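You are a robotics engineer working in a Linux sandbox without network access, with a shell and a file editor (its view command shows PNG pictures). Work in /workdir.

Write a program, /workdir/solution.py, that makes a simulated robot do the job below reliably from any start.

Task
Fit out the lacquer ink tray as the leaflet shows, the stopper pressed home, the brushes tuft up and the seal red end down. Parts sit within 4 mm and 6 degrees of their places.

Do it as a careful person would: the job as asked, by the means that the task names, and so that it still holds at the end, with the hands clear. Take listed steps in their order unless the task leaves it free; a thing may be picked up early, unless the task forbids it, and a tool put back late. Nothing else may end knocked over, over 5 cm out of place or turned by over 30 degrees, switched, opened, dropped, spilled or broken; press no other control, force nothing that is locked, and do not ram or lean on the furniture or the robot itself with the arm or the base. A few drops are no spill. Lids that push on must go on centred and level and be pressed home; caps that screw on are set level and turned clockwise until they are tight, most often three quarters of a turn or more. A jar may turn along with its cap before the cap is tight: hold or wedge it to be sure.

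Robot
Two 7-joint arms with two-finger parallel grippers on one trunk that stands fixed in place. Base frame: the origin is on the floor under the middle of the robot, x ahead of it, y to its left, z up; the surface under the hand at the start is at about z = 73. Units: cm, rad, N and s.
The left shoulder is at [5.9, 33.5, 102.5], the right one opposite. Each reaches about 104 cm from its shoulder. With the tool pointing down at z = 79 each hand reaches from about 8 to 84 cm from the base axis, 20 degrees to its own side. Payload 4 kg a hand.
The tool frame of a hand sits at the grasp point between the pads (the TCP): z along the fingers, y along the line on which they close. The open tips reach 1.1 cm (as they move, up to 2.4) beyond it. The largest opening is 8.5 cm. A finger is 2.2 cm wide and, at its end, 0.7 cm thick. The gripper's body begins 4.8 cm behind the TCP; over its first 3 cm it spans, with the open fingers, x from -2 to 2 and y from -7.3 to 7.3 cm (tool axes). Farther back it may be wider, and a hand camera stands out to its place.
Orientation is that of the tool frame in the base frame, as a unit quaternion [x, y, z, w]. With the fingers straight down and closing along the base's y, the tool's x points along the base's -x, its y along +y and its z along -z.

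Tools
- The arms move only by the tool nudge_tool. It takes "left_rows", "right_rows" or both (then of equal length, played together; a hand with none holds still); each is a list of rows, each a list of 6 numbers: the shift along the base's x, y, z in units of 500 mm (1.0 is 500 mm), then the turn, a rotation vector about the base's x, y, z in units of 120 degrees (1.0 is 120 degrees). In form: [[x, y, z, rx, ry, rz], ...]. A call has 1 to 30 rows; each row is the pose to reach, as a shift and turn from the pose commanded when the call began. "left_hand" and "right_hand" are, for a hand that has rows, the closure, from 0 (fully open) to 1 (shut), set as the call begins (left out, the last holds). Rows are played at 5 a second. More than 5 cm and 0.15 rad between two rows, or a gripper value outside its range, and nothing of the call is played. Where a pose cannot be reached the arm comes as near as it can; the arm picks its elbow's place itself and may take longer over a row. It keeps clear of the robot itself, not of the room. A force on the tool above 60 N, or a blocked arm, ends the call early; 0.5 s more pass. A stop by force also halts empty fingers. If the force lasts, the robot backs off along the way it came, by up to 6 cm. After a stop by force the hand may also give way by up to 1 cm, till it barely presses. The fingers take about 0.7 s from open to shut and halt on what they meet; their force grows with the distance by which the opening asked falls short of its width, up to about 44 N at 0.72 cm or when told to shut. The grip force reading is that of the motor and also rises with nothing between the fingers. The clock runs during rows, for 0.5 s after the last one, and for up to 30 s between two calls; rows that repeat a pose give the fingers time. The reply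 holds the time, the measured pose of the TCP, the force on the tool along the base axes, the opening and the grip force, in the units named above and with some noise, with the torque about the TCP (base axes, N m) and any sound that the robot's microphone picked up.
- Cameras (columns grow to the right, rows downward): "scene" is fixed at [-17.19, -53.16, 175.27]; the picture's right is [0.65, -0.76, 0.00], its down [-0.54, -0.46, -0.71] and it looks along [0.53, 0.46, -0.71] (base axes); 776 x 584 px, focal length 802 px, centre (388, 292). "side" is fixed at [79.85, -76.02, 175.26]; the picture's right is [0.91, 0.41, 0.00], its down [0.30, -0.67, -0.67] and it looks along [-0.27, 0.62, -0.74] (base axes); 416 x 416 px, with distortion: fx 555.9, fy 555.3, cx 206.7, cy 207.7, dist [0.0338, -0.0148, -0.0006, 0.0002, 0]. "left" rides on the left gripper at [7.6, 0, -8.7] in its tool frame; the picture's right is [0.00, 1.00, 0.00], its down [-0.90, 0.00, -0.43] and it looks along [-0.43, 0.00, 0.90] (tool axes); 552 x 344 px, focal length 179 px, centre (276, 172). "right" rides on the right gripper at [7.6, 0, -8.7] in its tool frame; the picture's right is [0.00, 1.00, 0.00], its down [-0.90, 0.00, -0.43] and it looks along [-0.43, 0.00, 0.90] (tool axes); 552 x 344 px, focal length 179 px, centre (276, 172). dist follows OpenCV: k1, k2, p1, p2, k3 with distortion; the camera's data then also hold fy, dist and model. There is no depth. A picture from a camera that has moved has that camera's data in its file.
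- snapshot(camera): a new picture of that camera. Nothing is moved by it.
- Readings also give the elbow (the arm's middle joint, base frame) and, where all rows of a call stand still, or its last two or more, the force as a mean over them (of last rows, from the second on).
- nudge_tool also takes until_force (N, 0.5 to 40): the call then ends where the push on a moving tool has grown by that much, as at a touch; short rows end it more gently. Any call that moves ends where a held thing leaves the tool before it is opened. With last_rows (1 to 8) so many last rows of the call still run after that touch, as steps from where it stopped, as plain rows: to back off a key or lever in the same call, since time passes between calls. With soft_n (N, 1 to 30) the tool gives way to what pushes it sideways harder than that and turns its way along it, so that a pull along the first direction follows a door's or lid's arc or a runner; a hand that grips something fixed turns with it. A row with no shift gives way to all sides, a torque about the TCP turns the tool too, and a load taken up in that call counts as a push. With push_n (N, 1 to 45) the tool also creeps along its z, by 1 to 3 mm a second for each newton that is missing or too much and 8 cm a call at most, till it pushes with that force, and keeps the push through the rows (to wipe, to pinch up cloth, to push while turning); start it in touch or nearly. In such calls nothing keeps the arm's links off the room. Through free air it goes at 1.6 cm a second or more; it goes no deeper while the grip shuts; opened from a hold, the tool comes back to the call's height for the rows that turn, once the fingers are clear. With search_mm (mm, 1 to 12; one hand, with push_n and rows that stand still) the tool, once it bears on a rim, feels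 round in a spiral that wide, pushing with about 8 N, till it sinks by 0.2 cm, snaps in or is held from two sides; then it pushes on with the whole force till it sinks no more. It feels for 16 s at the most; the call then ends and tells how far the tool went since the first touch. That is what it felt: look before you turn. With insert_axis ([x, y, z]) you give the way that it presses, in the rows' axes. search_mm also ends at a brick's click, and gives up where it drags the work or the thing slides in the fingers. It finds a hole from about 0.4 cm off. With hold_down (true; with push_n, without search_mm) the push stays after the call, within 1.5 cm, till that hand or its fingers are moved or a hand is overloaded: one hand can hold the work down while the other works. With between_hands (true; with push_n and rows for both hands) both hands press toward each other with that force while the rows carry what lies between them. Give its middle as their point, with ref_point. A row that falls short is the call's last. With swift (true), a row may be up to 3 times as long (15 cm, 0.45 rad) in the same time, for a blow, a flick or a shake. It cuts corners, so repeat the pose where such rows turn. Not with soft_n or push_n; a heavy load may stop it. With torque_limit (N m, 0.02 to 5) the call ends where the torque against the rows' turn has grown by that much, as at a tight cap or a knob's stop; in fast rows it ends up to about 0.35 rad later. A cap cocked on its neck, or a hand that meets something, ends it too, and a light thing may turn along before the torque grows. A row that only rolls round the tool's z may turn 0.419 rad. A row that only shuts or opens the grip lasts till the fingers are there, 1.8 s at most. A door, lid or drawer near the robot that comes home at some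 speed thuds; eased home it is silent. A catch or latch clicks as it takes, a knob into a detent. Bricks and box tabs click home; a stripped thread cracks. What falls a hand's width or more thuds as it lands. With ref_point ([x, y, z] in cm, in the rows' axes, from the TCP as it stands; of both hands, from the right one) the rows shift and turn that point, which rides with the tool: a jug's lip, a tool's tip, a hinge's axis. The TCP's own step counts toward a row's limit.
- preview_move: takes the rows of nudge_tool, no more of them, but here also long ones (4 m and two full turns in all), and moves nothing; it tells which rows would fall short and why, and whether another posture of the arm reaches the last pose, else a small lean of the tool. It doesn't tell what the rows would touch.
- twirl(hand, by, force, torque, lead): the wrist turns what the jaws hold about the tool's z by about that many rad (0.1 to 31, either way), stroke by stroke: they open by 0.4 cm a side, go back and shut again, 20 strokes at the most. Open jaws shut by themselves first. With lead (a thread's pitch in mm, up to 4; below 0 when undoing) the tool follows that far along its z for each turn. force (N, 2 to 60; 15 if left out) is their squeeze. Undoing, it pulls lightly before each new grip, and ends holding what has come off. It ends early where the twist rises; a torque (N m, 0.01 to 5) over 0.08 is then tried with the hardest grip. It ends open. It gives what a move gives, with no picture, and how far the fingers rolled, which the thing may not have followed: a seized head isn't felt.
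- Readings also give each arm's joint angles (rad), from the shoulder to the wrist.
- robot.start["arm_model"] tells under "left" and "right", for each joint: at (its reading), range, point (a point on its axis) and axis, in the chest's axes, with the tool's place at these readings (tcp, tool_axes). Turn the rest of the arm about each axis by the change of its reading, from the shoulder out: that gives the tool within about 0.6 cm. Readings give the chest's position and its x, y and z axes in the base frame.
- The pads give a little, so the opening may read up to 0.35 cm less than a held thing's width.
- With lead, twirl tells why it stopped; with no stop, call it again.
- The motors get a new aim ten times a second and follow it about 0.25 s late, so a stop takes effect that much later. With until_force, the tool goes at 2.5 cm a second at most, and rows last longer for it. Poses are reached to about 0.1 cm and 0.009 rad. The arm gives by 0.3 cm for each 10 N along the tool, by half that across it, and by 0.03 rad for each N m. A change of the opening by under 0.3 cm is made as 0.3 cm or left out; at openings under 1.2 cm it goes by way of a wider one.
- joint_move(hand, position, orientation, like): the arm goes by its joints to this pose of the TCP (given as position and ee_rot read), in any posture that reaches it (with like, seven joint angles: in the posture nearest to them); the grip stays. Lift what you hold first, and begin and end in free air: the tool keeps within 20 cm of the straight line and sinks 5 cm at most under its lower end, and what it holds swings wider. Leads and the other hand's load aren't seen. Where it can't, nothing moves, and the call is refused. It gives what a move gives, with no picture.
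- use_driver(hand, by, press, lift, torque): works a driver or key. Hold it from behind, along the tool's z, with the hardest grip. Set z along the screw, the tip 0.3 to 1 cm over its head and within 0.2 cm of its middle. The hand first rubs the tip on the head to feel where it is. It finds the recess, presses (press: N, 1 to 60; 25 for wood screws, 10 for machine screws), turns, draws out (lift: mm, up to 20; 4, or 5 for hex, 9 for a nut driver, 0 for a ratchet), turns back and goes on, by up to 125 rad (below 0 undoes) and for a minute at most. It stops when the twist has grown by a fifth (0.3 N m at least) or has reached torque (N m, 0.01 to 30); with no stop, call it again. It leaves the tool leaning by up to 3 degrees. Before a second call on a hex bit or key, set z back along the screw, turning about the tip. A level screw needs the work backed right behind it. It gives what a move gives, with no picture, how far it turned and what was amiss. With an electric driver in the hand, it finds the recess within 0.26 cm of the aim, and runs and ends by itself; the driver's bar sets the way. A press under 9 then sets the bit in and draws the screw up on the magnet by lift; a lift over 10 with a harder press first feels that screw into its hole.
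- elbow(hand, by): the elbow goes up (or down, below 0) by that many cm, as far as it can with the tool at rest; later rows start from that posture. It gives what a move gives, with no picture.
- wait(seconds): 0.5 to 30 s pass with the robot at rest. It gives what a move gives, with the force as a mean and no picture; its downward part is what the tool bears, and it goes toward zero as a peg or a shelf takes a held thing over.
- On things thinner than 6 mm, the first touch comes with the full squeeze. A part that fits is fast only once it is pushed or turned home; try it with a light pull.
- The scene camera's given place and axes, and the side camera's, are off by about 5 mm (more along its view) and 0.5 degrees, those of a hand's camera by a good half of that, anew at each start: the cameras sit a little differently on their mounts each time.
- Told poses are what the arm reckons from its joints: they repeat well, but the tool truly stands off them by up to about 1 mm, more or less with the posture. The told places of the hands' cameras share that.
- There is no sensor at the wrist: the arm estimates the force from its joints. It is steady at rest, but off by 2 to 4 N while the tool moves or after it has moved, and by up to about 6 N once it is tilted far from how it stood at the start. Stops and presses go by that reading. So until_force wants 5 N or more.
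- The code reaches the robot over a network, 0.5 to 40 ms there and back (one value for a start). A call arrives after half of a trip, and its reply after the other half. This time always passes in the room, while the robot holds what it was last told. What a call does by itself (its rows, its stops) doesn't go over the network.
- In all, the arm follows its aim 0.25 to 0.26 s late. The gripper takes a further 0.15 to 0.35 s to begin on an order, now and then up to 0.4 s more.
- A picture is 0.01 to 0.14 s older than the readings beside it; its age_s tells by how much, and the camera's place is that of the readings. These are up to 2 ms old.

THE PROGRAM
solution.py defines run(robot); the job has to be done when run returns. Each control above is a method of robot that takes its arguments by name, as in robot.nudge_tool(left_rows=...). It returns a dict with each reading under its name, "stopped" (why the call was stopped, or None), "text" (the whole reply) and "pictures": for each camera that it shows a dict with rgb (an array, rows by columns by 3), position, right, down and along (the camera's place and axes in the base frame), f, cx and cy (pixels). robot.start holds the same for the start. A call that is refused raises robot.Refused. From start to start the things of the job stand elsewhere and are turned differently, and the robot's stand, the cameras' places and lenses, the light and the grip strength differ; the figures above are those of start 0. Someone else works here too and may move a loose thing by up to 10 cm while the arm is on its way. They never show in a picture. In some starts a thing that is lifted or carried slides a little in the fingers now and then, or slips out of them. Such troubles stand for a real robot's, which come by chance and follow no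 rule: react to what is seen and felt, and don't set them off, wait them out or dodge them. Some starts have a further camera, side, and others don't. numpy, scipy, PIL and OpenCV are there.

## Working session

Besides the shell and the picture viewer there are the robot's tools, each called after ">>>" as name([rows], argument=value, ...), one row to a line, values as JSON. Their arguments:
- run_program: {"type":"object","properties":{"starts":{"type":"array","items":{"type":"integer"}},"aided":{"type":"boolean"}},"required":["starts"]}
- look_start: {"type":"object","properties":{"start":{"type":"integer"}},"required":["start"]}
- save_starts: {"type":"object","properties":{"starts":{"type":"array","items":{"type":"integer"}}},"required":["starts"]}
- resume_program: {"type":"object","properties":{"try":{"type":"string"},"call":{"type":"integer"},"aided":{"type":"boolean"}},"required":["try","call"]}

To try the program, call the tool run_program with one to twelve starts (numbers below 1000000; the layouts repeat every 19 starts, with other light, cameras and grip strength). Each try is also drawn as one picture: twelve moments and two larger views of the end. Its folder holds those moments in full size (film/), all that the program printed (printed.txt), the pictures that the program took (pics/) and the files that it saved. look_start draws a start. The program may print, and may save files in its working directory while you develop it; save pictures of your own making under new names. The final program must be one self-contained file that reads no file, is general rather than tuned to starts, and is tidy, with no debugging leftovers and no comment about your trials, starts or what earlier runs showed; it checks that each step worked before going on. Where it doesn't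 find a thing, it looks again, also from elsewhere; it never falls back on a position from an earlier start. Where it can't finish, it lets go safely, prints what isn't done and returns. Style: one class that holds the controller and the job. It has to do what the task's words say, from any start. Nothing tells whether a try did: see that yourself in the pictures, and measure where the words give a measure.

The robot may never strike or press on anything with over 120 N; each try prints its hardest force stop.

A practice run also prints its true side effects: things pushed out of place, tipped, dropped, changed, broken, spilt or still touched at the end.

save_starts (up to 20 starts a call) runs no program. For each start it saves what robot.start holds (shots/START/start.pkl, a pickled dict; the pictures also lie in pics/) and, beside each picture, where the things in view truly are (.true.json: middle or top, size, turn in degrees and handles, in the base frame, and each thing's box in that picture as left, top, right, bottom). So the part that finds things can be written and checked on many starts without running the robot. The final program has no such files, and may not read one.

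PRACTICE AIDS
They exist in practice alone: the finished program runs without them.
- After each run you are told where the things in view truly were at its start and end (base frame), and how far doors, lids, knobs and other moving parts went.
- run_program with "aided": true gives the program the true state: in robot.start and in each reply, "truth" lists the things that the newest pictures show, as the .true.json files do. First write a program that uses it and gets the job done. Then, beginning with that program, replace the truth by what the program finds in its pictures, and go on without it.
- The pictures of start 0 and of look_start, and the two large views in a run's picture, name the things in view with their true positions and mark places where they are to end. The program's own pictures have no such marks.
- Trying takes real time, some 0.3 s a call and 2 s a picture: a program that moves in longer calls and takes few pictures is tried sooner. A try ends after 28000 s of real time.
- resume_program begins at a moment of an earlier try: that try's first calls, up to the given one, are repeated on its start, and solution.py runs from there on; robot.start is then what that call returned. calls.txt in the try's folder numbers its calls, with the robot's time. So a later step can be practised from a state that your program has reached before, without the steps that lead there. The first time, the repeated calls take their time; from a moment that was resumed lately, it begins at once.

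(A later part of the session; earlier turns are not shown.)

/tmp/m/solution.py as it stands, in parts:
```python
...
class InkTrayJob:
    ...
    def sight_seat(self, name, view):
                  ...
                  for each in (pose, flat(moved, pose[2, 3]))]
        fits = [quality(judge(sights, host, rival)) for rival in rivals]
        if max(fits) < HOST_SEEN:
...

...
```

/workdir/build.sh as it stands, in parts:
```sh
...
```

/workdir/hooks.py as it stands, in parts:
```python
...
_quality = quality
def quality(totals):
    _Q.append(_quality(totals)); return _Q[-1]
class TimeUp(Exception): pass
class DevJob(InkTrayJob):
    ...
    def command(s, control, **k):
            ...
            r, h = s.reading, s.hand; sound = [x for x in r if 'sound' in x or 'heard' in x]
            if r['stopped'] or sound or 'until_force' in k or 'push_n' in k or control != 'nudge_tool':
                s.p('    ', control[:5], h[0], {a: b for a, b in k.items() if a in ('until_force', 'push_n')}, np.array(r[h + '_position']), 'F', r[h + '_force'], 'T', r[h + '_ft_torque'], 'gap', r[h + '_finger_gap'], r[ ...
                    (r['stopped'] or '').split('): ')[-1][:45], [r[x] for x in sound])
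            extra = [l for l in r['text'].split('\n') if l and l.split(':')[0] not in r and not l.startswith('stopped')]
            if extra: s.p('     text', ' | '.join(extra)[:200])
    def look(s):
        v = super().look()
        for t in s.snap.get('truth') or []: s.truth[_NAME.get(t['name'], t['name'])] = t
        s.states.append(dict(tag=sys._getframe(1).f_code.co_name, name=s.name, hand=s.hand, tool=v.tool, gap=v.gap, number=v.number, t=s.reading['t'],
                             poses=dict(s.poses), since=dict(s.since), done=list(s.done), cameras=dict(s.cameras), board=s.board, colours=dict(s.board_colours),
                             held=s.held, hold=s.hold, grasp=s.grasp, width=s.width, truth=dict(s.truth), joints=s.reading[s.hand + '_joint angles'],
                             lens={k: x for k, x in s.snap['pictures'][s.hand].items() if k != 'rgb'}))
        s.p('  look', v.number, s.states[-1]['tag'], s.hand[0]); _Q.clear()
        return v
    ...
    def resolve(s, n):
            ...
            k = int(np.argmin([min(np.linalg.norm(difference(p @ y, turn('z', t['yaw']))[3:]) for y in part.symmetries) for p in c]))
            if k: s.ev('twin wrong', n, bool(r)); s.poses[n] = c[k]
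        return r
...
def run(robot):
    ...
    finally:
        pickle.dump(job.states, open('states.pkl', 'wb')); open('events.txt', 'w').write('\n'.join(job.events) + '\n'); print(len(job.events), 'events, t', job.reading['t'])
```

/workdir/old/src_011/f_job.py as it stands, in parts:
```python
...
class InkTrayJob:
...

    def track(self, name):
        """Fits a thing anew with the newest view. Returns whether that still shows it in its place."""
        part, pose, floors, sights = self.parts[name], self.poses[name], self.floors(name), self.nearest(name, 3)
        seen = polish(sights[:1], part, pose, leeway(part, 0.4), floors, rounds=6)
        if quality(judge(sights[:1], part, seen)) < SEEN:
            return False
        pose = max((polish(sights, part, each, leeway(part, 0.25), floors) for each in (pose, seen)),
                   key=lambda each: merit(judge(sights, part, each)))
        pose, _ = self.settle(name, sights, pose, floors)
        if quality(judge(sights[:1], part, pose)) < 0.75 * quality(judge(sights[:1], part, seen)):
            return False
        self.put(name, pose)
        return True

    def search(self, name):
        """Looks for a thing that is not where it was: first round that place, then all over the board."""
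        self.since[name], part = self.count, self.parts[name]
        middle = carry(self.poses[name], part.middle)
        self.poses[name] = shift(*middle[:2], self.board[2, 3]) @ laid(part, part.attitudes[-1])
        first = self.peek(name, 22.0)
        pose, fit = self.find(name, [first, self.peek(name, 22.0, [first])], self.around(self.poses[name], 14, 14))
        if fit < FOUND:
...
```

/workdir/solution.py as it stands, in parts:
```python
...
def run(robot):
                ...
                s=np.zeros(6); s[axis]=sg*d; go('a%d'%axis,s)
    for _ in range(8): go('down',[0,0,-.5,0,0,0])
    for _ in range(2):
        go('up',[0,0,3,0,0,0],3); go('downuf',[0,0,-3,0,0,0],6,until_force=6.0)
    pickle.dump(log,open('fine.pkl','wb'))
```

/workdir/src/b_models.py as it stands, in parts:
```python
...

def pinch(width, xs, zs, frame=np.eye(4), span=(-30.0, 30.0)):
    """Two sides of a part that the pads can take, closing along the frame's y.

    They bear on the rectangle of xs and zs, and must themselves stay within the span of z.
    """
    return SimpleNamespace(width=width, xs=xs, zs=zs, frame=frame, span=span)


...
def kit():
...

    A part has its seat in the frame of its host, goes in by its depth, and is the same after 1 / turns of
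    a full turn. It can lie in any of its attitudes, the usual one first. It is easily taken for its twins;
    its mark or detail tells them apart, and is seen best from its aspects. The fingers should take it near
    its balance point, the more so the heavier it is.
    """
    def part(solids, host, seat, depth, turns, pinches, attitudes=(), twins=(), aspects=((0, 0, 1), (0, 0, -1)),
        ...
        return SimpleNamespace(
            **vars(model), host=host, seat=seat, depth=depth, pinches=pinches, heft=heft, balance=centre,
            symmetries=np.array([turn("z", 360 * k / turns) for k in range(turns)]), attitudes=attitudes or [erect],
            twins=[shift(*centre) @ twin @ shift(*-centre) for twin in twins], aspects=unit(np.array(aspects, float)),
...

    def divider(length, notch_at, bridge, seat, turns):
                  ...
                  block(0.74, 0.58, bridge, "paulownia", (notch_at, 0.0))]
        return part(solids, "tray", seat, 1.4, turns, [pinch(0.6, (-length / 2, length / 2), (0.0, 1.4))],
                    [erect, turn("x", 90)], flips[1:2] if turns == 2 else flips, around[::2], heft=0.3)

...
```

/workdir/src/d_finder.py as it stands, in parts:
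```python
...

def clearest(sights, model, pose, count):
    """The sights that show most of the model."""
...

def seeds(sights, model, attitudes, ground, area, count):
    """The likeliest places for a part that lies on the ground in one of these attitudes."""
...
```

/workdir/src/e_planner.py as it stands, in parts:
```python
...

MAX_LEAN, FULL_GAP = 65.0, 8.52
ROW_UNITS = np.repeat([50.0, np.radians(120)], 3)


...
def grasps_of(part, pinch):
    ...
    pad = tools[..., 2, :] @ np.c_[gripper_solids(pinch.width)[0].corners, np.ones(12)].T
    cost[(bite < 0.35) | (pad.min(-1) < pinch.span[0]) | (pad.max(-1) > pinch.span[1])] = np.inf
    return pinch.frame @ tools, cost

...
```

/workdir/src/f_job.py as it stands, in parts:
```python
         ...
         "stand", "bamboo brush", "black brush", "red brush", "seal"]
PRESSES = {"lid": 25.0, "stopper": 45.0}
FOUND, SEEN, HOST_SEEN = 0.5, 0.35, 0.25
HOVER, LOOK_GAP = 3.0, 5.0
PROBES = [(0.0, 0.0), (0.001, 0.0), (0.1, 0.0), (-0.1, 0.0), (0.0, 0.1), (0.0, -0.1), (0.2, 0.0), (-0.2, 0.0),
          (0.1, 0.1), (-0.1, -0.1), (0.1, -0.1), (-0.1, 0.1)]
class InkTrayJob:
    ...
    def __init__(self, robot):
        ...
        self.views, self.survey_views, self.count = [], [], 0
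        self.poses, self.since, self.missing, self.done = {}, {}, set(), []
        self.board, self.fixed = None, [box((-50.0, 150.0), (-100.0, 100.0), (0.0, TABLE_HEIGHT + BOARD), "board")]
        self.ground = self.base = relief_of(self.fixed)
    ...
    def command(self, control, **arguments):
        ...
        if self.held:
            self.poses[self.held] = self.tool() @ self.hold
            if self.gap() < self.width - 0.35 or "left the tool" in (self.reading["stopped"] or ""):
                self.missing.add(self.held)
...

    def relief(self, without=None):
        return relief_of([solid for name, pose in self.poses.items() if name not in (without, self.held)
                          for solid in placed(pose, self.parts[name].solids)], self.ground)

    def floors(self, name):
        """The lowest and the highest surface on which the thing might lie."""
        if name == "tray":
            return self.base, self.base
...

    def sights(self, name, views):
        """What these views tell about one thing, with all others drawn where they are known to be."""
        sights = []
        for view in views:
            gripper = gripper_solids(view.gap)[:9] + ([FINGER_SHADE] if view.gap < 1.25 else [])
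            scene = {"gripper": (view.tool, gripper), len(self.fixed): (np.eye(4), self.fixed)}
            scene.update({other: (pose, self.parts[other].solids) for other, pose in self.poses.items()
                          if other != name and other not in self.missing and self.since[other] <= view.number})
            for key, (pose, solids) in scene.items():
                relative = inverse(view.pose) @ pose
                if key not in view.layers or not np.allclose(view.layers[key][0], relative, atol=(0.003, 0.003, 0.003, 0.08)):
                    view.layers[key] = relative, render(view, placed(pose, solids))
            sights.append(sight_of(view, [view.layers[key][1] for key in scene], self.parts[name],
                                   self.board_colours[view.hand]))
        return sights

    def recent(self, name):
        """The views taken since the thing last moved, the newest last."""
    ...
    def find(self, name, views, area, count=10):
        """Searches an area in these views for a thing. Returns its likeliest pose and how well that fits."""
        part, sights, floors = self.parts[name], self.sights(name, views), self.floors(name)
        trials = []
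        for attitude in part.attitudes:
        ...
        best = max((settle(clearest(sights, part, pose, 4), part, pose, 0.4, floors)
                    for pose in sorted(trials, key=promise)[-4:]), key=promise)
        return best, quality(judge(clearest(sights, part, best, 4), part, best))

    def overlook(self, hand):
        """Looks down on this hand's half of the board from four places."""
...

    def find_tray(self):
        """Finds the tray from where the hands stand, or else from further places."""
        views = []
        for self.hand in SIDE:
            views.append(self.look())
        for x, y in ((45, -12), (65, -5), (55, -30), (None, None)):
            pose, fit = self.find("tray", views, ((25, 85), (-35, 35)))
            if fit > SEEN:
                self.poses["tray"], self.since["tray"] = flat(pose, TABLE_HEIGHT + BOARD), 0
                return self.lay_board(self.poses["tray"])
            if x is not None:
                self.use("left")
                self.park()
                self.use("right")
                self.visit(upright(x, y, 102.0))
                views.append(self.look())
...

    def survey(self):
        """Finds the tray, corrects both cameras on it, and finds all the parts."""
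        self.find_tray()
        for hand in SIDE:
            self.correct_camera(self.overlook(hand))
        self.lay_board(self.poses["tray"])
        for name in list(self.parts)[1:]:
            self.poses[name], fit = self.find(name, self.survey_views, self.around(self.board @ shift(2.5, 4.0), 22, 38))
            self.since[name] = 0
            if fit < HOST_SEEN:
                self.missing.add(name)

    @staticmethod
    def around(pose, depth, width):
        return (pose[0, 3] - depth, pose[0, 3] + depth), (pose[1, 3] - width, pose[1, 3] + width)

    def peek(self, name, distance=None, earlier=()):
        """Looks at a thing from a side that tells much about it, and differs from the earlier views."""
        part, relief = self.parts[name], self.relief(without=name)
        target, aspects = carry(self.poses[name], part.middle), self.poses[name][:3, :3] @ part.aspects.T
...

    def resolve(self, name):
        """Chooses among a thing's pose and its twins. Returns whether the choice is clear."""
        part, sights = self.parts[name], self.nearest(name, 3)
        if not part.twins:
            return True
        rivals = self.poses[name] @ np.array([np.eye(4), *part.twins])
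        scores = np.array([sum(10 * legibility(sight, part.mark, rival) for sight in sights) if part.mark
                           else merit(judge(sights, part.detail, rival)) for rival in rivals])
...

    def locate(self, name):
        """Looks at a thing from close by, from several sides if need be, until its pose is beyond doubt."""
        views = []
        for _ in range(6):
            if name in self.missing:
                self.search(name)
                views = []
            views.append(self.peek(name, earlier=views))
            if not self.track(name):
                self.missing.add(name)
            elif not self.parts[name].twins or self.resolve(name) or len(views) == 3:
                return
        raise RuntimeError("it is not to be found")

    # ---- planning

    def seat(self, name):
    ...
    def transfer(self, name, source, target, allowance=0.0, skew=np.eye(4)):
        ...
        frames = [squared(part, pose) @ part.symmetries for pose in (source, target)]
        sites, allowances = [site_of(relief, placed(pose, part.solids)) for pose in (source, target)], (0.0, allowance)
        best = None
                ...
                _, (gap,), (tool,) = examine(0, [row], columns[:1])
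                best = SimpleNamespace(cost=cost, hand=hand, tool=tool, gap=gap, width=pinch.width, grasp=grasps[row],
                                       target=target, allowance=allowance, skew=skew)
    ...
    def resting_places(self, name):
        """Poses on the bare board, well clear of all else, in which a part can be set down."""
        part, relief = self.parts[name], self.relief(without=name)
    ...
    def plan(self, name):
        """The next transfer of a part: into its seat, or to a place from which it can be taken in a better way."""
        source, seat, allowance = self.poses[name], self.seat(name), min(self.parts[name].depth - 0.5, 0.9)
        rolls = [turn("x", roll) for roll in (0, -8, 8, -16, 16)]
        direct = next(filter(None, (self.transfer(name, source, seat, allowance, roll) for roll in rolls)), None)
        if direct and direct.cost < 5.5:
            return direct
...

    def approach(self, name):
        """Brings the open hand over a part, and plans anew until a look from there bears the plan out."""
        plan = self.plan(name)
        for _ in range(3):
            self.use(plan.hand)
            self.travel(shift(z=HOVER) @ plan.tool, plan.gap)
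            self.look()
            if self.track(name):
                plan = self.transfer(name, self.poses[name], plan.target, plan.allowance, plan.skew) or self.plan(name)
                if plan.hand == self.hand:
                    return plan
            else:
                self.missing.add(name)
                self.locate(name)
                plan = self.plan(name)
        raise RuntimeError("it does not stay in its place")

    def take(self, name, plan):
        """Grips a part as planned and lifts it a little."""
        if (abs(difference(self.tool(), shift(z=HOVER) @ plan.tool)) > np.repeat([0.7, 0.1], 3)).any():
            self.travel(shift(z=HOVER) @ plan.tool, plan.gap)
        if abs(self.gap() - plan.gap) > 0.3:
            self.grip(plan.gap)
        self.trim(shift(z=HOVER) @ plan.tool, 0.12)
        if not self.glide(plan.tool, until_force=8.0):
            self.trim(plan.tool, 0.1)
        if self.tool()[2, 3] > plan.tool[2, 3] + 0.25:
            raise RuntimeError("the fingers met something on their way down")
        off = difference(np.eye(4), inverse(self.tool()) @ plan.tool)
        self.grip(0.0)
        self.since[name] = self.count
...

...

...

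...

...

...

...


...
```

```bash
cd /workdir && cat > /tmp/e.py <<'E'
from ed import *
# ---- models
sub('''def pinch(width, xs, zs, frame=np.eye(4), span=(-30.0, 30.0)):
    """Two sides of a part that the pads can take, closing along the frame's y.

    They bear on the rectangle of xs and zs, and must themselves stay within the span of z.
    """
    return SimpleNamespace(width=width, xs=xs, zs=zs, frame=frame, span=span)''','''def pinch(width, xs, zs, frame=np.eye(4), span=(-30.0, 30.0), passing=False):
    """Two sides of a part that the pads can take, closing along the frame's y.

    They bear on the rectangle of xs and zs, and must themselves stay within the span of z.
    A passing hold serves only to offer the part to the other hand.
    """
    return SimpleNamespace(width=width, xs=xs, zs=zs, frame=frame, span=span, passing=passing)''')
sub('''        return part(solids, "tray", seat, 1.4, turns, [pinch(0.6, (-length / 2, length / 2), (0.0, 1.4))],
                    [erect, turn("x", 90)], flips[1:2] if turns == 2 else flips, around[::2], heft=0.3)''',
'''        pinches = [pinch(0.6, (-length / 2, length / 2), (0.0, 1.4))]
        pinches += [pinch(1.4, (x, x), (-0.29, 0.29), shift(z=0.7) @ turn("x", 90), passing=True) for x in (-4.6, 4.6)]
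        return part(solids, "tray", seat, 1.4, turns, pinches, [erect, turn("x", 90)],
                    flips[1:2] if turns == 2 else flips, around[::2], heft=0.3)''')
sub('''            **vars(model), host=host, seat=seat, depth=depth, pinches=pinches, heft=heft, balance=centre,
''','''            **vars(model), host=host, seat=seat, depth=depth, allowance=min(depth - 0.5, 0.9),
            pinches=pinches, heft=heft, balance=centre,
''')
sub('''    A part has its seat in the frame of its host, goes in by its depth, and is the same after 1 / turns of
    a full turn. It can lie in any of its attitudes, the usual one first. It is easily taken for its twins;
    its mark or detail tells them apart, and is seen best from its aspects. The fingers should take it near
    its balance point, the more so the heavier it is.''','''    A part has its seat in the frame of its host and goes in by its depth; the fingers may leave it the last
    allowance of that way. It is the same after 1 / turns of a full turn, and can lie in any of its attitudes,
    the usual one first. It is easily taken for its twins; its mark or detail tells them apart, and is seen
    best from its aspects. The fingers should take it near its balance point, the more so the heavier it is.''')
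# ---- planner
sub('''    cost[(bite < 0.35) | (pad.min(-1) < pinch.span[0]) | (pad.max(-1) > pinch.span[1])] = np.inf
''','''    cost[(bite < 0.3) | (pad.min(-1) < pinch.span[0]) | (pad.max(-1) > pinch.span[1])] = np.inf
    clarity = (unit(carry(pinch.frame @ turns, CAMERA_PLACE)) @ part.aspects.T).max(1)
    cost += 2.0 * (clarity.max() - clarity)[:, None]
''')
sub('''MAX_LEAN, FULL_GAP = 65.0, 8.52
''','''MAX_LEAN, FULL_GAP = 65.0, 8.52
CAMERA_PLACE = np.array([7.6, 0.0, -10.0])
''')
# ---- job
sub('''PRESSES = {"lid": 25.0, "stopper": 45.0}
FOUND, SEEN, HOST_SEEN = 0.5, 0.35, 0.25
HOVER, LOOK_GAP = 3.0, 5.0
''','''LAST_LOOKS = ["inkstone", "lid", "dropper", "stopper", "ink stick", "bamboo brush", "black brush", "red brush", "seal"]
SEEN, GLIMPSED = 0.35, 0.25
HOVER, LOOK_GAP = 3.0, 5.0
PRESS_FORCE, SIDEWAYS_GIVE = 48.0, 0.012
''')
sub('''        self.poses, self.since, self.missing, self.done = {}, {}, set(), []
''','''        self.poses, self.since, self.missing, self.staged, self.done = {}, {}, set(), set(), set()
''')
meth('gap','''
    def gap(self, hand=None):
        return self.reading[f"{hand or self.hand}_finger_gap"]

    def force(self):
        return np.array(self.reading[f"{self.hand}_force"])
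''')
sub('''            self.poses[self.held] = self.tool() @ self.hold
            if self.gap()''','''            self.put(self.held, self.tool() @ self.hold)
            if self.gap()''')
meth('trim','''
    def trim(self, goal, slack):
        """Moves the tool to a nearby pose, until its tips or the foot of its load are within about the slack."""
        points = gripper_points(round(self.gap(), 1))[0]
        if self.held:
            corners = self.parts[self.held].corners
            points = carry(self.hold, corners[corners[:, 2] < 0.2])
        for allowed in slack * np.linspace(0.7, 1.4, 8):
            errors = (carry(self.tool(), points) - carry(goal, points)) * (1.0, 1.0, 0.3)
            if np.linalg.norm(errors, axis=1).max() < allowed or self.glide(goal, until_force=9.0):
                break
''')
meth('look','''
    def look(self, hand=None):
        """Takes a picture with a hand's camera, by default that of the working hand."""
        hand = hand or self.hand
        view = view_of(self.robot.snapshot(camera=hand)["pictures"][hand])
        view.hand, view.gap, view.tool, view.number = hand, self.gap(hand), self.tool(hand), self.count
        view.pose = view.tool @ self.cameras[hand]
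        self.count += 1
        if self.held:
            self.since[self.held] = view.number
        else:
            self.views = self.views[-9:] + [view]
        return view
''')
meth('put','''
    def riders(self, name):
        """All that is seated in a thing, directly or not."""
        seated = [other for other in self.done if self.parts[other].host == name]
        return seated + [rider for other in seated for rider in self.riders(other)]

    def put(self, name, pose):
        """Notes a thing's pose; what is seated in it goes along."""
        for rider in self.riders(name):
            self.poses[rider] = pose @ inverse(self.poses[name]) @ self.poses[rider]
        self.poses[name] = pose

    def model(self, name):
        """What a thing looks like; one that has gone missing has taken along what is seated in it."""
        part = self.parts[name]
        solids = [solid for rider in self.riders(name)
                  for solid in placed(inverse(self.poses[name]) @ self.poses[rider], self.parts[rider].solids)]
        if name not in self.missing or not solids:
            return part
        return SimpleNamespace(**{**vars(part), **vars(model_of(part.solids + solids, 0.7))})
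''')
meth('relief','''
    def relief(self, without=None):
        """The heights of everything but what is held, and one more thing."""
        omitted = {other for name in (without, self.held) if name for other in (name, *self.riders(name))}
        return relief_of([solid for name, pose in self.poses.items() if name not in omitted
                          for solid in placed(pose, self.parts[name].solids)], self.ground)
''')
meth('sights','''
    def sights(self, name, views):
        """What these views tell about one thing, with all others drawn where they are known to be."""
        sights, model = [], self.model(name)
        omitted = {name}.union(self.missing, *map(self.riders, self.missing))
        for view in views:
            gripper = gripper_solids(view.gap)[:9] + ([FINGER_SHADE] if view.gap < 1.25 else [])
            scene = {"gripper": (view.tool, gripper), len(self.fixed): (np.eye(4), self.fixed)}
            scene.update({other: (pose, self.parts[other].solids) for other, pose in self.poses.items()
                          if other not in omitted and self.since[other] <= view.number})
            for key, (pose, solids) in scene.items():
                relative = inverse(view.pose) @ pose
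                if key not in view.layers or (abs(view.layers[key][0] - relative) > (0.003, 0.003, 0.003, 0.08)).any():
                    view.layers[key] = relative, render(view, placed(pose, solids))
            sights.append(sight_of(view, [view.layers[key][1] for key in scene], model, self.board_colours[view.hand]))
        return sights
''')
sub('''        part, sights, floors = self.parts[name], self.sights(name, views), self.floors(name)
        trials = []''','''        part, sights, floors = self.model(name), self.sights(name, views), self.floors(name)
        trials = []''')
sub('''for pose in sorted(trials, key=promise)[-4:]), key=promise)''','''for pose in sorted(trials, key=promise)[-(count + 2) // 3:]), key=promise)''')
meth('overlook','''
    def overlook(self, hand, yaw=0.0):
        """Looks down on this hand's half of the board from four places."""
        self.use(hand)
        views = []
        for u, v in ((28, 0), (28, 15), (12, 15), (10, 0)):
            self.visit(self.board @ upright(-SIDE[hand] * u, v, 24.0, 90 + yaw), FULL_GAP)
            views.append(self.look())
        return views
''')
meth('find_tray','''
    def find_tray(self):
        """Finds the tray from where the hands stand, or else from further places."""
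        views, places = [self.look(hand) for hand in SIDE], [(45.0, -12.0), (65.0, -5.0), (55.0, -30.0)]
        while True:
            pose, fit = self.find("tray", views, ((25, 85), (-35, 35)))
            if fit > SEEN:
                return flat(pose, TABLE_HEIGHT + BOARD)
            if not places:
                raise RuntimeError("the tray is not to be seen")
            self.use("left")
            self.use("right")
            self.visit(upright(*places.pop(0), 102.0))
            views.append(self.look())
''')
meth('survey','''
    def survey(self):
        """Finds the tray, corrects both cameras on it, and finds all the parts."""
        self.poses["tray"], self.since["tray"] = self.find_tray(), 0
        self.lay_board(self.poses["tray"])
        for hand in SIDE:
            self.correct_camera(self.overlook(hand))
        self.lay_board(self.poses["tray"])
        for name in list(self.parts)[1:]:
            self.poses[name], fit = self.find(name, self.survey_views, self.board_area())
            self.since[name] = 0
            if fit < GLIMPSED:
                self.missing.add(name)
        for name in sorted(self.missing):
            self.locate(name)

    def board_area(self):
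        return around(carry(self.board, np.array([2.5, 4.0, 0.0])), 22.0, 38.0)
''')
meth('around','')
sub('''def seeds(sights''','''def around(point, depth, width):
    """The area that reaches this far from a point along the base's x and y."""
    return (point[0] - depth, point[0] + depth), (point[1] - width, point[1] + width)


def seeds(sights''')
meth('peek','''
    def peek(self, name, earlier=(), wide=False):
        """Looks at a thing, or widely at the ground round it, from a telling side unlike the earlier views."""
        part, pose, relief = self.parts[name], self.poses[name], self.relief(without=name)
        if wide:
            pose = shift(z=self.board[2, 3] - carry(pose, part.middle)[2]) @ pose
        target, aspects = carry(pose, part.middle), pose[:3, :3] @ part.aspects.T
        options = [(yaw, rise, lean, stretch) for yaw in range(0, 360, 15) for rise in (25, 40, 55, 70)
                   for lean in (0, 20, 40) if -30 < 65 - rise - lean < 16 for stretch in (1.0, 1.25, 1.6, 2.0, 2.6)]
        tools = np.array([upright(0, 0, 0, yaw, lean) for yaw, _, lean, _ in options])
        ways = np.array([-(turn("z", yaw) @ turn("y", rise))[:3, 0] for yaw, rise, _, _ in options])
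        stretches = np.array(options)[:, 3]
        eyes = ways * stretches[:, None] * (22.0 if wide else max(9.0, 0.75 * part.size.max()))
        tools[:, :3, 3] = target + eyes - carry(tools, self.cameras["left"][:3, 3])
        cost = 3 * np.log(stretches) - (4 * ways[:, 2] if wide else 3 * (ways @ aspects).max(1))
        local = carry(inverse(tools @ self.cameras["left"]) @ pose, part.edges.points[::7])
        cost += 8 * ((abs(local[..., :2] / local[..., 2:] - (0.0, -0.3)) > (1.3, 0.6)).any(-1)).mean(-1)
        cost += sum(2 * np.maximum(ways @ unit(view.pose[:3, 3] - target), 0) ** 6 for view in earlier)
        cost += 4 * (headroom(widened(relief, 0.3), target + np.linspace(0.1, 1, 30)[:, None] * eyes[:, None]) < 0)
        points = carry(np.float32(tools), np.vstack(gripper_points(LOOK_GAP)[1:]))
        cost[headroom(widened(self.relief(), 1.5), points) < (6.0 if wide else 1.5)] = np.inf
        costs = np.array([cost + self.discomfort(hand, tools) for hand in SIDE])
        if costs.min() == np.inf:
            raise RuntimeError("no camera gets near it")
        hand, index = np.unravel_index(costs.argmin(), costs.shape)
        self.use(list(SIDE)[hand])
        self.travel(tools[index], LOOK_GAP)
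        return self.look()
''')
meth('track','''
    def track(self, name):
        """Fits a thing anew with the newest view. Returns whether that shows it, at its place or moved from it."""
        part, pose, floors, sights = self.parts[name], self.poses[name], self.floors(name), self.nearest(name, 3)
        found, _ = self.find(name, [sights[0].view], around(carry(pose, part.middle), 11.0, 11.0), 3)
        guesses = [pose, found] if apart(part, pose, found) > 0.4 else [pose]
        if part.size.max() < 3.0:
            spot = shift(*carry(pose, part.middle)[:2], pose[2, 3])
            guesses += [spot @ turn("z", yaw) @ laid(part, part.attitudes[0]) for yaw in range(0, 360, 45)]
        guesses = [polish(sights, part, each, leeway(part, 0.3), floors, True, 4) for each in guesses]
        pose = settle(sights, part, max(guesses, key=lambda each: merit(judge(sights, part, each))), 0.3, floors)
        seen = max(settle(sights[:1], part, pose, 0.5, floors), found, key=lambda each: merit(judge(sights[:1], part, each)))
        nudged = align(sights[:1], part, pose, springs([0.1] * 3 + [0.5] * 3))
        joint, alone = (quality(judge(sights[:1], part, each)) for each in (nudged, seen))
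        if max(joint, alone) < SEEN:
            return False
        if alone > joint + 0.15 and apart(part, pose, seen) > 0.3:
            pose, self.since[name] = seen, sights[0].view.number
        self.put(name, pose)
        return True
''')
meth('search','''
    def search(self, name, earlier_searches):
        """Looks for a missing thing: at first round its last place, then all over the board from changing sides."""
        self.since[name], fit = max(self.since[name], self.count - 1), 0.0
        if not earlier_searches:
            self.peek(name, [self.peek(name, wide=True)], wide=True)
            pose, fit = self.find(name, self.recent(name), around(carry(self.poses[name], self.parts[name].middle), 14.0, 14.0))
        if fit < SEEN:
            for hand in SIDE:
                self.overlook(hand, (0.0, 60.0, -60.0)[earlier_searches % 3])
            pose, fit = self.find(name, self.recent(name), self.board_area())
        if fit > GLIMPSED:
            self.put(name, pose)
            self.missing.discard(name)
''')
meth('resolve','''
    def resolve(self, name):
        """Chooses among a thing's pose and its twins. Returns whether the choice is clear."""
        pose, clear = likeliest(self.nearest(name, 3), self.parts[name], self.poses[name])
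        self.put(name, pose)
        return clear
''')
sub('''def clearest(sights''','''def likeliest(sights, part, pose):
    """The best of a pose and its twins, and whether it is clearly better than those unlike it."""
    if not part.twins:
        return pose, True
    rivals = pose @ np.array([np.eye(4), *part.twins])
    scores = np.array([sum(10 * legibility(sight, part.mark, rival) for sight in sights) if part.mark
                       else merit(judge(sights, part.detail, rival)) for rival in rivals])
    best = rivals[scores.argmax()]
    unlike = [np.linalg.norm(difference(best, rival)[3:]) > 0.25 for rival in rivals]
    return best, scores.max() - scores[unlike].max() > 3.0


def clearest(sights''')
meth('locate','''
    def locate(self, name):
        """Looks at a thing from close by, from several sides if need be, until its pose is beyond doubt."""
        views, searches = [], 0
        while name not in self.missing or searches < 3:
            if name in self.missing:
                self.search(name, searches)
                views, searches = [], searches + 1
                continue
            views.append(self.peek(name, views))
            if not self.track(name):
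                self.missing.add(name)
            elif self.resolve(name) or len(views) == 3:
                return
        raise RuntimeError(f"the {name} is not to be found")
''')
sub('''allowances = [site_of(relief, placed(pose, part.solids)) for pose in (source, target)], (0.0, allowance)''','''allowances = [site_of(relief, placed(pose, part.solids)) for pose in (source, target)], (0.1, allowance)''')
sub('''tool=tool, gap=gap, width=pinch.width, grasp=grasps[row],''','''tool=tool, gap=gap, pinch=pinch, grasp=grasps[row],''')
sub('''        source, seat, allowance = self.poses[name], self.seat(name), min(self.parts[name].depth - 0.5, 0.9)''','''        source, seat, allowance = self.poses[name], self.seat(name), self.parts[name].allowance''')
sub('''        if direct and direct.cost < 5.5:''','''        if direct and (direct.cost < 6.5 or name in self.staged):''')
meth('approach','''
    def approach(self, name):
        """Brings the open hand over a part, and plans anew until a look from there bears the plan out."""
        for _ in range(4):
            plan, before = self.plan(name), self.poses[name]
            self.use(plan.hand)
            self.travel(shift(z=HOVER) @ plan.tool, plan.gap)
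            self.look()
            if not self.track(name):
                self.missing.add(name)
            if name in self.missing or apart(self.parts[name], before, self.poses[name]) > 0.8:
                self.locate(name)
                continue
            self.resolve(name)
            plan = self.transfer(name, self.poses[name], plan.target, plan.allowance, plan.skew)
            if plan and plan.hand == self.hand:
                return plan
        raise RuntimeError("it does not stay in its place")
''')
meth('take','''
    def take(self, name, plan):
        """Grips a part as planned and lifts it a little."""
        above, width = shift(z=HOVER) @ plan.tool, plan.pinch.width
        if (abs(difference(self.tool(), above)) > np.repeat([0.7, 0.1], 3)).any():
            self.travel(above, plan.gap)
        if abs(self.gap() - plan.gap) > 0.3:
            self.grip(plan.gap)
        self.trim(above, 0.2)
        if not self.glide(plan.tool, until_force=8.0):
            self.trim(plan.tool, 0.14)
        if self.tool()[2, 3] > plan.tool[2, 3] + 0.25:
            raise RuntimeError("the fingers met something on their way down")
        off = difference(np.eye(4), inverse(self.tool()) @ plan.tool)
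        self.since[name] = self.count
        self.clasp(width - 0.35, width + 0.35 if plan.skew[0, 0] == 1 else plan.gap - 0.2)
        self.held, self.width = name, round(self.gap(), 1)
        self.hold = self.grasp = rigid(off * (1, 0, 1, 0, 1, 0)) @ inverse(plan.grasp)
        self.glide(shift(z=1.5) @ self.tool(), 0.8)

    def clasp(self, least, most):
        """Shuts the fingers, and opens them again unless they halt between these openings."""
        gap = self.gap()
        self.grip(0.0)
        if not least < self.gap() < most:
            self.grip(gap)
            raise RuntimeError("the fingers did not close on it")

    def meeting(self, name, taker):
        """Where to hold the part for the other hand, and the grasp with which that can take it and seat it."""
        part, seat = self.parts[name], self.seat(name)
        width = part.pinches[0].width
        grasps = np.array([shift(x, 0.0, part.size[2] + fingertip(width) - 1.0) @ DOWN @ turn("z", flip)
                           for x in np.arange(-4.0, 4.1, 0.5) for flip in (0, 180)])
        cost = fit_at(site_of(self.relief(), placed(seat, part.solids)), seat @ grasps, width, 0.0)[0]
        cost += self.discomfort(taker, seat @ grasps) + part.heft * abs(grasps[:, 0, 3])
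        giver, points = placed(inverse(self.hold), gripper_solids(PASSING_GAP)), np.vstack(gripper_points(PASSING_GAP)[1:])
        cost += [np.inf if clearance(carry(grasp, points), giver).min() < 1.5 else 0.0 for grasp in grasps]
        poses = np.array([shift(x, 0.0, 99.0) @ turn("z", yaw) @ turn("x", roll)
                          for x in (45.0, 55.0) for yaw in range(0, 360, 15) for roll in (-45, 45)])
        tools = poses @ inverse(self.hold)
        cost = cost + self.discomfort(taker, poses[:, None] @ grasps)
        cost += (self.discomfort(self.hand, tools) + 20 * SIDE[self.hand] * tools[:, 1, 2])[:, None]
        if cost.min() == np.inf:
            raise RuntimeError("the other hand cannot take it")
        place, grasp = np.unravel_index(cost.argmin(), cost.shape)
        return tools[place], grasps[grasp]

    def pass_over(self, name):
        """Passes a part that is held by its top and bottom to the other hand, which takes it by its sides."""
        giver, (taker,) = self.hand, set(SIDE) - {self.hand}
        place, grasp = self.meeting(name, taker)
        self.travel(place)
        self.sight_load(self.look())
        tool, width = self.poses[name] @ grasp, self.parts[name].pinches[0].width
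        self.hand, self.held, keeper = taker, None, giver
        try:
            self.travel(tool @ shift(z=-10.0), PASSING_GAP)
            self.glide(tool, until_force=8.0)
            self.trim(tool, 0.14)
            self.clasp(width - 0.35, width + 0.35)
            off = difference(np.eye(4), inverse(self.tool()) @ tool)
            self.hold = self.grasp = rigid(off * (1, 0, 1, 0, 1, 0)) @ inverse(grasp)
            self.hand, self.width, keeper = giver, round(self.gap(), 1), taker
            self.grip(PASSING_GAP)
        finally:
            self.glide(self.tool() @ shift(z=-10.0))
            self.use(keeper)
            self.held = name
''')
sub('''HOVER, LOOK_GAP = 3.0, 5.0''','''HOVER, LOOK_GAP, PASSING_GAP = 3.0, 5.0, 2.6''')
meth('sight_load','''
    def sight_load(self, view, touched=False):
        """Corrects the held part's pose. Carried, it may have slid down the pads; touched, swivelled on them."""
        part, pose, sights = self.parts[self.held], view.tool @ self.grasp, self.sights(self.held, [view])
        pads, axis = carry(view.tool, np.array([0.0, 0.0, fingertip(self.width) - 0.8])), view.tool[:3, 1]
        slides, swivels = (grid.ravel() for grid in np.meshgrid(np.arange(0.0, 0.05 if touched else 2.5, 0.08),
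                                                                np.linspace(-1.0, 1.0, 21) ** 3))
        steps = np.c_[np.outer(slides, unit(axis * axis[2] - (0, 0, 1))), np.outer(swivels * 1.5 / part.size.max(), axis)]
        trials, totals = stepped(pose, steps, pads), None
        totals = support([witness(sights[0], part, pose)], trials)
        doubt = (0.05 if touched else 0.14) * steps.any(1) + 0.2 * abs(swivels)
        pose = trials[(merit(totals) / (totals[1] + totals[3] + 1).mean() - doubt).argmax()]
        stiffness = springs([0.06, 0.05, 0.06, 0.4, 2.0, 0.4], view.tool[:3, :3])
        self.put(self.held, align(sights, part, pose, stiffness, (3, 2, 2), about=carry(inverse(pose), pads)))
        self.grasp, self.hold = inverse(view.tool) @ pose, inverse(view.tool) @ self.poses[self.held]
'''.replace("trials, totals = stepped(pose, steps, pads), None","trials = stepped(pose, steps, pads)"))
sub('''        if max(fits) < HOST_SEEN:
            self.missing.add(part.host)''','''        if max(fits) < GLIMPSED:
            self.missing.update((part.host, "tray"))''')
meth('insert','''
    def insert(self, name):
        """Sets the held part into its seat: aims by sight, then lowers it by touch until it is in its guides."""
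        part, placing = self.parts[name], self.placing([self.seat(name)], self.parts[name].allowance + 0.5)
        seat, across = self.seat(name), np.eye(4)

        def aim(height):
            return shift(z=height) @ across @ seat @ placing.symmetry @ inverse(self.hold)

        self.travel(aim(part.depth + 2.5))
        for count, (x, y) in enumerate(PROBES):
            for height in (0.3,) if count else (0.8, 0.3):
                view = self.look()
                self.sight_load(view, touched=count > 0)
                seat = self.sight_seat(name, view)
                across = shift(*(flat(view.tool, 0.0)[:3, :2] @ (x, y)))
                self.trim(aim(part.depth + height), height / 5)
            site = site_of(self.relief(), placed(seat, part.solids))
            _, gap, drop = fit_at(site, aim(0.0)[None], self.width, 9.0)[:, 0]
            self.glide(aim(min(drop, part.allowance) or -0.6), 0.5, until_force=6.0)
            height = self.tool()[2, 3] - aim(0.0)[2, 3]
            if height < np.clip(part.depth - 0.4, 0.22, 1.5):
                return self.release(gap)
            if abs(height - part.depth) > 0.25:
                self.grasp = self.hold = inverse(self.tool()) @ shift(z=part.depth - height) @ self.tool() @ self.grasp
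            self.glide(shift(z=0.7) @ self.tool())
        raise RuntimeError("it does not go in")
''')
sub('''        placing = self.placing(places, 0.4)''','''        placing = self.placing(places, 0.8)''')
sub('''placing.drop or -0.4)''','''placing.drop or -1.2)''')
sub('''        self.trim(shift(z=0.8) @ tool @ inverse(self.hold), 0.15)''','''        self.trim(shift(z=1.0) @ tool @ inverse(self.hold), 0.3)''')
meth('press','''
    def press(self, name):
        """Presses a part home with the shut fingers, in small steps that keep the push straight."""
        top = carry(self.poses[name], np.r_[0.0, 0.0, self.parts[name].size[2]])
        tools = np.array([upright(*top, yaw) @ shift(z=-fingertip(0.0)) for yaw in range(0, 360, 15)])
        cost = fit_at(site_of(self.relief(without=name), []), tools, 0.0, 0.0)[0] + self.discomfort(self.hand, tools)
        tool = tools[cost.argmin()]
        self.travel(shift(z=1.5) @ tool, 0.0)
        self.trim(shift(z=0.8) @ tool, 0.12)
        idle = self.force()
        self.glide(shift(z=-0.6) @ tool, 0.5, until_force=7.0)
        spot, home = self.tool()[:3, 3], False
        for _ in range(16):
            push, snapped = self.force() - idle, "snap" in self.reading["text"]
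            if home or push[2] > PRESS_FORCE or self.tool()[2, 3] < tool[2, 3] - 0.9:
                break
            aside = spot - self.tool()[:3, 3] + SIDEWAYS_GIVE * push
            self.play([shift(*aside[:2], -0.2) @ self.tool()] * 3)
            home = snapped
        self.glide(shift(z=HOVER + 1.5) @ self.tool())
        if not home and push[2] < PRESS_FORCE:
            raise RuntimeError("it does not take the push")
''')
meth('misfit','''
    def misfit(self, name, pose, seat):
        """How far a part at this pose is from a seat, where 1 is as far as it may be."""
        part = self.parts[name]
        off = np.linalg.norm((pose - seat)[:3, 3])
        if len(part.symmetries) > 4:
            return max(off / 0.4, angle(pose[:3, 2], seat[:3, 2]) / 6)
        turns = [np.linalg.norm(difference(seat, pose @ symmetry)[3:]) for symmetry in part.symmetries]
        return max(off / 0.4, np.degrees(min(turns)) / 6)
''')
meth('seated','''
    def seated(self, name, view):
        """Whether this view shows a part in its seat, the right way round."""
        part, seat = self.parts[name], self.sight_seat(name, view)
        sights, floors = self.sights(name, [view]), (np.full(RELIEF_SHAPE, seat[2, 3], np.float32), self.floors(name)[1])
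        loose = polish(sights, part, seat, leeway(part, 0.4), floors)
        rivals = [align(sights, part, seat, springs([0.2, 0.2, 0.04, 0.5, 0.5, 5.0]), (3, 2, 2)),
                  align(sights, part, loose, springs([0.2] * 3 + [3] * 3), (2, 2))]
        fits = [quality(judge(sights, part, rival)) for rival in rivals]
        pose = rivals[int(fits[1] > fits[0] + 0.06)]
        twin, clear = likeliest(sights, part, pose)
        pose = twin if clear else pose
        if max(fits) < GLIMPSED or self.misfit(name, pose, seat) > 0.8:
            return False
        self.put(name, pose)
        return True
''')
meth('attempt','''
    def move(self, name):
        """Takes a part to its seat, or first to a place where it is easier to take. Returns whether it is seated."""
        plan = self.approach(name)
        self.take(name, plan)
        if plan.pinch.passing:
            self.pass_over(name)
        elif np.linalg.norm((plan.target - self.seat(name))[:3, 3]) > 1.5:
            self.set_down([plan.target])
            self.staged.add(name)
            return False
        self.insert(name)
        return self.seated(name, self.look())

    def attempt(self, name):
        """One go at a step, or a second look at one that is done. Returns whether the part is then in its seat."""
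        for host in ("tray", self.parts[name].host):
            if host in self.missing:
                self.locate(host)
        if name in self.done and self.seated(name, self.peek(name)):
            return True
        self.done.discard(name)
        self.locate(name)
        near = self.misfit(name, self.poses[name], self.seat(name)) < 3.0
        if not (near and self.seated(name, self.views[-1]) or self.move(name)):
            return False
        if name == "stopper":
            self.press(name)
            return self.seated(name, self.peek(name))
        return True
''')
sub('''        for _ in range(6):
            try:
                if self.attempt(name):
                    self.done.append(name)''','''        for _ in range(8):
            try:
                if self.attempt(name):
                    self.done.add(name)''')
meth('run','''
    def run(self):
        try:
            self.survey()
            for name in STEPS + LAST_LOOKS:
                self.fit(name)
            self.park()
        except RuntimeError as error:
            print(f"Stopped ({error}).")
        undone = [name for name in STEPS if name not in self.done]
        print("Not done: " + ", ".join(undone) if undone else "The ink tray is fitted out.")
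''')
E
./py /tmp/e.py && grep -n "HOST_SEEN\|FOUND\|PRESSES\|self.around\|plan.width" src/*.py; grep -n -B2 -A3 "staticmethod" src/*.py
```

```text
(no output)
```

```bash
cd /workdir && cat > /tmp/e.py <<'E'
from ed import *
H=['/workdir/hooks.py']; M=['/workdir/mock.py']
sub('''    def look(s):
        v = super().look()''','''    def look(s, hand=None):
        v = super().look(hand); hand = v.hand''',H)
sub('''name=s.name, hand=s.hand, tool''','''name=s.name, hand=hand, tool''',H)
sub('''done=list(s.done),''','''done=list(s.done), more=dict(missing=set(s.missing), staged=set(s.staged)),''',H)
sub('''joints=s.reading[s.hand + '_joint angles'],''','''joints=s.reading[hand + '_joint angles'],''',H)
sub('''s.snap['pictures'][s.hand]''','''s.snap['pictures'][hand]''',H)
sub('''s.states[-1]['tag'], s.hand[0])''','''s.states[-1]['tag'], hand[0])''',H)
sub('''if r['stopped'] or sound or 'until_force' in k or 'push_n' in k or control != 'nudge_tool':''','''if r['stopped'] or sound or s.verbose or k.get('until_force', 9.0) != 9.0 or control != 'nudge_tool':''',H)
sub('''[r[x] for x in sound])''','''[(x, r[x]) for x in sound])
                if sound and 'snap' not in str(r[sound[0]]): s.ev('sound', r[sound[0]])''',H)
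sub('''s.events = []; s.name = \'\'''','''s.events = []; s.name = ''; s.verbose = False''',H)
sub('''    def trim(s, goal, slack=0.03):
        s.trims = [difference(s.tool(), goal)]; super().trim(goal, slack)
        s.p('    trim', slack, *[' '.join('%d' % x for x in np.round(d * [100, 100, 100, 1000, 1000, 1000])) + ' |' for d in s.trims])''','''    def trim(s, goal, slack):
        s.trims = [difference(s.tool(), goal)]; super().trim(goal, slack)
        s.p('    trim %.2f' % slack, len(s.trims) - 1, ' '.join('%d' % x for x in np.round(s.trims[-1] * [100, 100, 100, 1000, 1000, 1000])))''',H)
sub('''    def find(s, n, views, area):
        pose, fit = super().find(n, views, area); old''','''    def find(s, n, views, area, count=10):
        pose, fit = super().find(n, views, area, count)
        if count < 10: del _Q[:-1]; return pose, fit
        old''',H)
sub('''    def search(s, n): s.ev('search', n); super().search(n)''','''    def search(s, n, k): s.ev('search', n, k); super().search(n, k)
    def pass_over(s, n):
        s.ev('pass', n); s.verbose = True
        try: super().pass_over(n)
        finally: s.verbose = False
    def set_down(s, places): s.ev('set down', s.held); super().set_down(places)''',H)
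sub('''        if t and t['tilt'] < 45 and CHEAT:''','''        if t and t['tilt'] < 45 and part.twins:''',H)
sub('''            if k: s.ev('twin wrong', n, bool(r)); s.poses[n] = c[k]''','''            if np.linalg.norm(difference(c[0], c[k])[3:]) > 0.08: s.ev('twin wrong', n, bool(r), round(np.degrees(np.linalg.norm(difference(c[0], c[k])[3:]))))''',H)
sub('''    def sight_load(s, view):
        g = s.grasp; super().sight_load(view);''','''    def sight_load(s, view, touched=False):
        g = s.grasp; super().sight_load(view, touched);''',H)
sub('''if s.grasp is not g:''','''if not np.allclose(s.grasp, g, atol=0.003):''',H)
sub('''    def insert(s, n, allowance):
        s.probes = 0
        try: return super().insert(n, allowance)''','''    def insert(s, n):
        s.probes = 0
        try: return super().insert(n)''',H)
sub('''    def press(s, n, force):
        r = super().press(n, force); s.p('  pressed', n, '%.2f' % r); return r''','''    def press(s, n):
        s.verbose = True
        try: super().press(n)
        finally: s.verbose = False''',H)
sub('''s.misfit(n, s.seat(n))''','''s.misfit(n, s.poses[n], s.seat(n))''',H)
sub('''        s.name = n; s.tries = 0
''','''        s.name = n; s.tries = 0
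        if n in s.given_up: return
''',H)
sub('''s.ev('GAVE UP', n)''','''s.ev('GAVE UP', n); s.given_up.add(n)''',H)
sub('''s.verbose = False
        class''','''s.verbose = False; s.given_up = set()
        class''',H)
sub('''print(len(job.events), 'events, t', job.reading['t'])''','''print(len(job.events), 'events, t', job.reading['t'], 'cpu', round(time.process_time()))''',H)
sub('''list(st['done']),set(); j.count''','''set(st['done']),set(); j.staged=set(); j.count''',['/workdir/replay.py'])
sub('''                n,_=s.held.pop(h); d=''','''                n,_=s.held.pop(h); s.g[h]=gap
                if s.held: return
                d=''',M)
sub('''            if room<-0.02:
                if until_force:''','''            if room<-0.02 and s.g[h]<.1 and not until_force: return dict(s.read(),text='snap')
            if len(s.held)==2 or (s.held and not n): room=max(room,0)
            if room<-0.02:
                if until_force:''',M)
sub('''        if n=='dropper': super().resolve(n); return True''','''        if n=='dropper' or not s.parts[n].twins: super().resolve(n); return True''',M)
sub('''    def take(s,n,p):
''','''    def seated(s,n,v):
        global likeliest
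        import dev; old=dev.likeliest
        if s.parts[n].mark: dev.likeliest=lambda a,b,c:(c,True)
        try: return super().seated(n,v)
        finally: dev.likeliest=old
    def take(s,n,p):
''',M)
sub('''        global likeliest
''','',M)
E
./py /tmp/e.py; sed -i 's/j.around(j.board@shift(2.5,4.),22,38)/j.board_area()/; s/J.around(J.board@shift(2.5,4.),22,38)/J.board_area()/' t_survey.py t_find.py t_seedprep.py; sed -i 's/J.done=\[\]/J.done=set()/' t_find.py; (timeout 560 python mock.py 18:short > o1.txt 2>&1 &  timeout 560 python mock.py 1:black:rest > o2.txt 2>&1; wait); tail -20 o1.txt o2.txt | cut -c1-250
```

```text
tail: option used in invalid context -- 2
```

```bash
cd /workdir && cat o1.txt o2.txt | cut -c1-250 | tail -40
```

```text
== start ['18', 'short']
  FAIL short divider it slipped from the fingers
   swing left [ 69.69 -18.62  84.5 ] [ 0.   -0.71 -0.71] -> [ 68.93 -20.6   91.91] [ 0.62 -0.17 -0.77] [-0.43  1.   -1.78] [0.98 0.84 2.07]
  FAIL lid the pot is not in its place
  FAIL lid the pot is not in its place
 shortR0.9/15 shortL7.3/0 long L1.1/15 inkstL3.0/15 restL4.0/0 potR1.9/15 droppL1.7/0 lidR1.5/15 stoppR4.6/37 ink sL1.9/5 standL1.7/15 bamboL1.5/45 blackL1.5/30 red bR1.2/30 sealR1.7/15
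  t 496 calls 251 pics 107 real 150
== start ['1', 'black', 'rest']
   swing left [50.84 17.65 79.58] [-0.   -0.34 -0.94] -> [50.32 26.   79.23] [ 0.2  -0.73 -0.66] [ 0.    0.56 -1.71] [-0.93  0.64  2.55]
  FAIL black brush it slipped from the fingers
  not seated black brush
The ink tray is fitted out.
 shortR0.7/0 long R0.8/0 inkstL2.8/0 restL4.6/0 potL1.9/15 droppL2.1/0 lidR1.5/0 stoppL3.7/49 ink sL1.6/0 standL1.6/15 bamboL1.7/30 blackL1.4/30 blackR7.2/0 blackR6.1/45 red bR1.2/30 sealR1.7/15
  t 462 calls 249 pics 107 real 116
```

```bash
cd /workdir && cat > /tmp/g.py <<'E'
from mock import *
from replay import crop,sheet
r=Mock(18)
for n in STEPS: r.P[n]=r.seat(n)
j=MJ(r); j.poses={n:p.copy() for n,p in r.P.items()}; j.since={n:0 for n in r.P}; j.done=set(STEPS); j.lay_board(r.B); j.cameras={h:CAM@r.mount[h] for h in SIDE}
ims=[]
for n in LAST_LOOKS:
    v=j.peek(n); h=j.parts[n].host; t=judge(j.sights(h,[v]),j.parts[h],j.poses[h]); u=judge(j.sights(n,[v]),j.parts[n],j.poses[n]); print(n,t,round(quality(t),2),u,round(quality(u),2))
    v.rgb=np.uint8(v.image*255); ims.append(crop(v,carry(j.poses[n],j.parts[n].middle),7,240))
sheet(ims,cols=5)
E
./py /tmp/g.py
```

```text
inkstone [44.64 32.4  46.79 51.74] 0.81 [133.61  68.21  21.51  43.15] 0.79
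lid [-3.75  1.96  2.93  3.6 ] 0.16 [56.81 29.28 26.24 30.86] 0.89
dropper [25.43 17.59 22.6  28.83] 0.74 [42.61 22.29 14.3  23.03] 0.77
stopper [45.41 23.53 14.9  23.83] 0.78 [ 8.08  4.32  6.21 10.42] 0.65
ink stick [64.36 44.78 58.19 67.16] 0.8 [66.44 33.81 32.07 37.75] 0.9
bamboo brush [30.3  15.82  7.02  8.87] 0.86 [24.83 18.55 32.67 41.05] 0.74
black brush [45.43 24.11  9.13 12.05] 0.86 [11.89 15.05 16.97 22.72] 0.59
red brush [50.51 27.49 19.74 23.18] 0.87 [21.38 13.01  5.4   9.59] 0.68
seal [91.8  47.83 12.29 15.4 ] 0.91 [22.01 11.52 10.71 14.41] 0.81
```

```bash
cd /workdir && cat > /tmp/e.py <<'E'
from ed import *
put('quality','''
def quality(totals, trust=0.0):
    """How well colours and edges bear a pose out, from about 0 to 1. Trust counts as so much of a good fit."""
    return (totals[0] / 2 + totals[2] + 0.6 * trust) / (totals[1] + totals[3] + 1 + trust)
''')
sub('''        fits = [quality(judge(sights, host, rival)) for rival in rivals]''','''        fits = [quality(judge(sights, host, rival), trust=12.0) for rival in rivals]''')
sub('''def quality(totals):
    _Q.append(_quality(totals))''','''def quality(totals, trust=0.0):
    _Q.append(_quality(totals, trust))''',['/workdir/hooks.py'])
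E
./py /tmp/e.py; ./build.sh False 1300 5; cd /tmp/m && cp /workdir/solution.py . && cat > t.py <<'E'
import sys; sys.path.insert(0,'/workdir')
from mock import Mock,nm
sys.path.pop(0)
import solution
solution.run(Mock(int(sys.argv[1]),*[nm(x) or None for x in sys.argv[2:]]))
E
python t.py 4 long; cat events.txt
```

```text
1967 solution.py
The ink tray is fitted out.
16 events, t 911.1 cpu 209
64 search long divider 0
81 search long divider 1
122 search long divider 2
160 FAIL long divider the long divider is not to be found
161 search long divider 0
178 search long divider 1
219 search long divider 2
276 FAIL long divider it slipped from the fingers
278 search long divider 0
294 pass long divider
482 set down stopper
554 set down ink stick
587 set down ink stick
588 swing ink stick
655 FAIL ink stick it does not stay in its place
854 slid seal [-0.03 -0.01  0.05] -0.2
```

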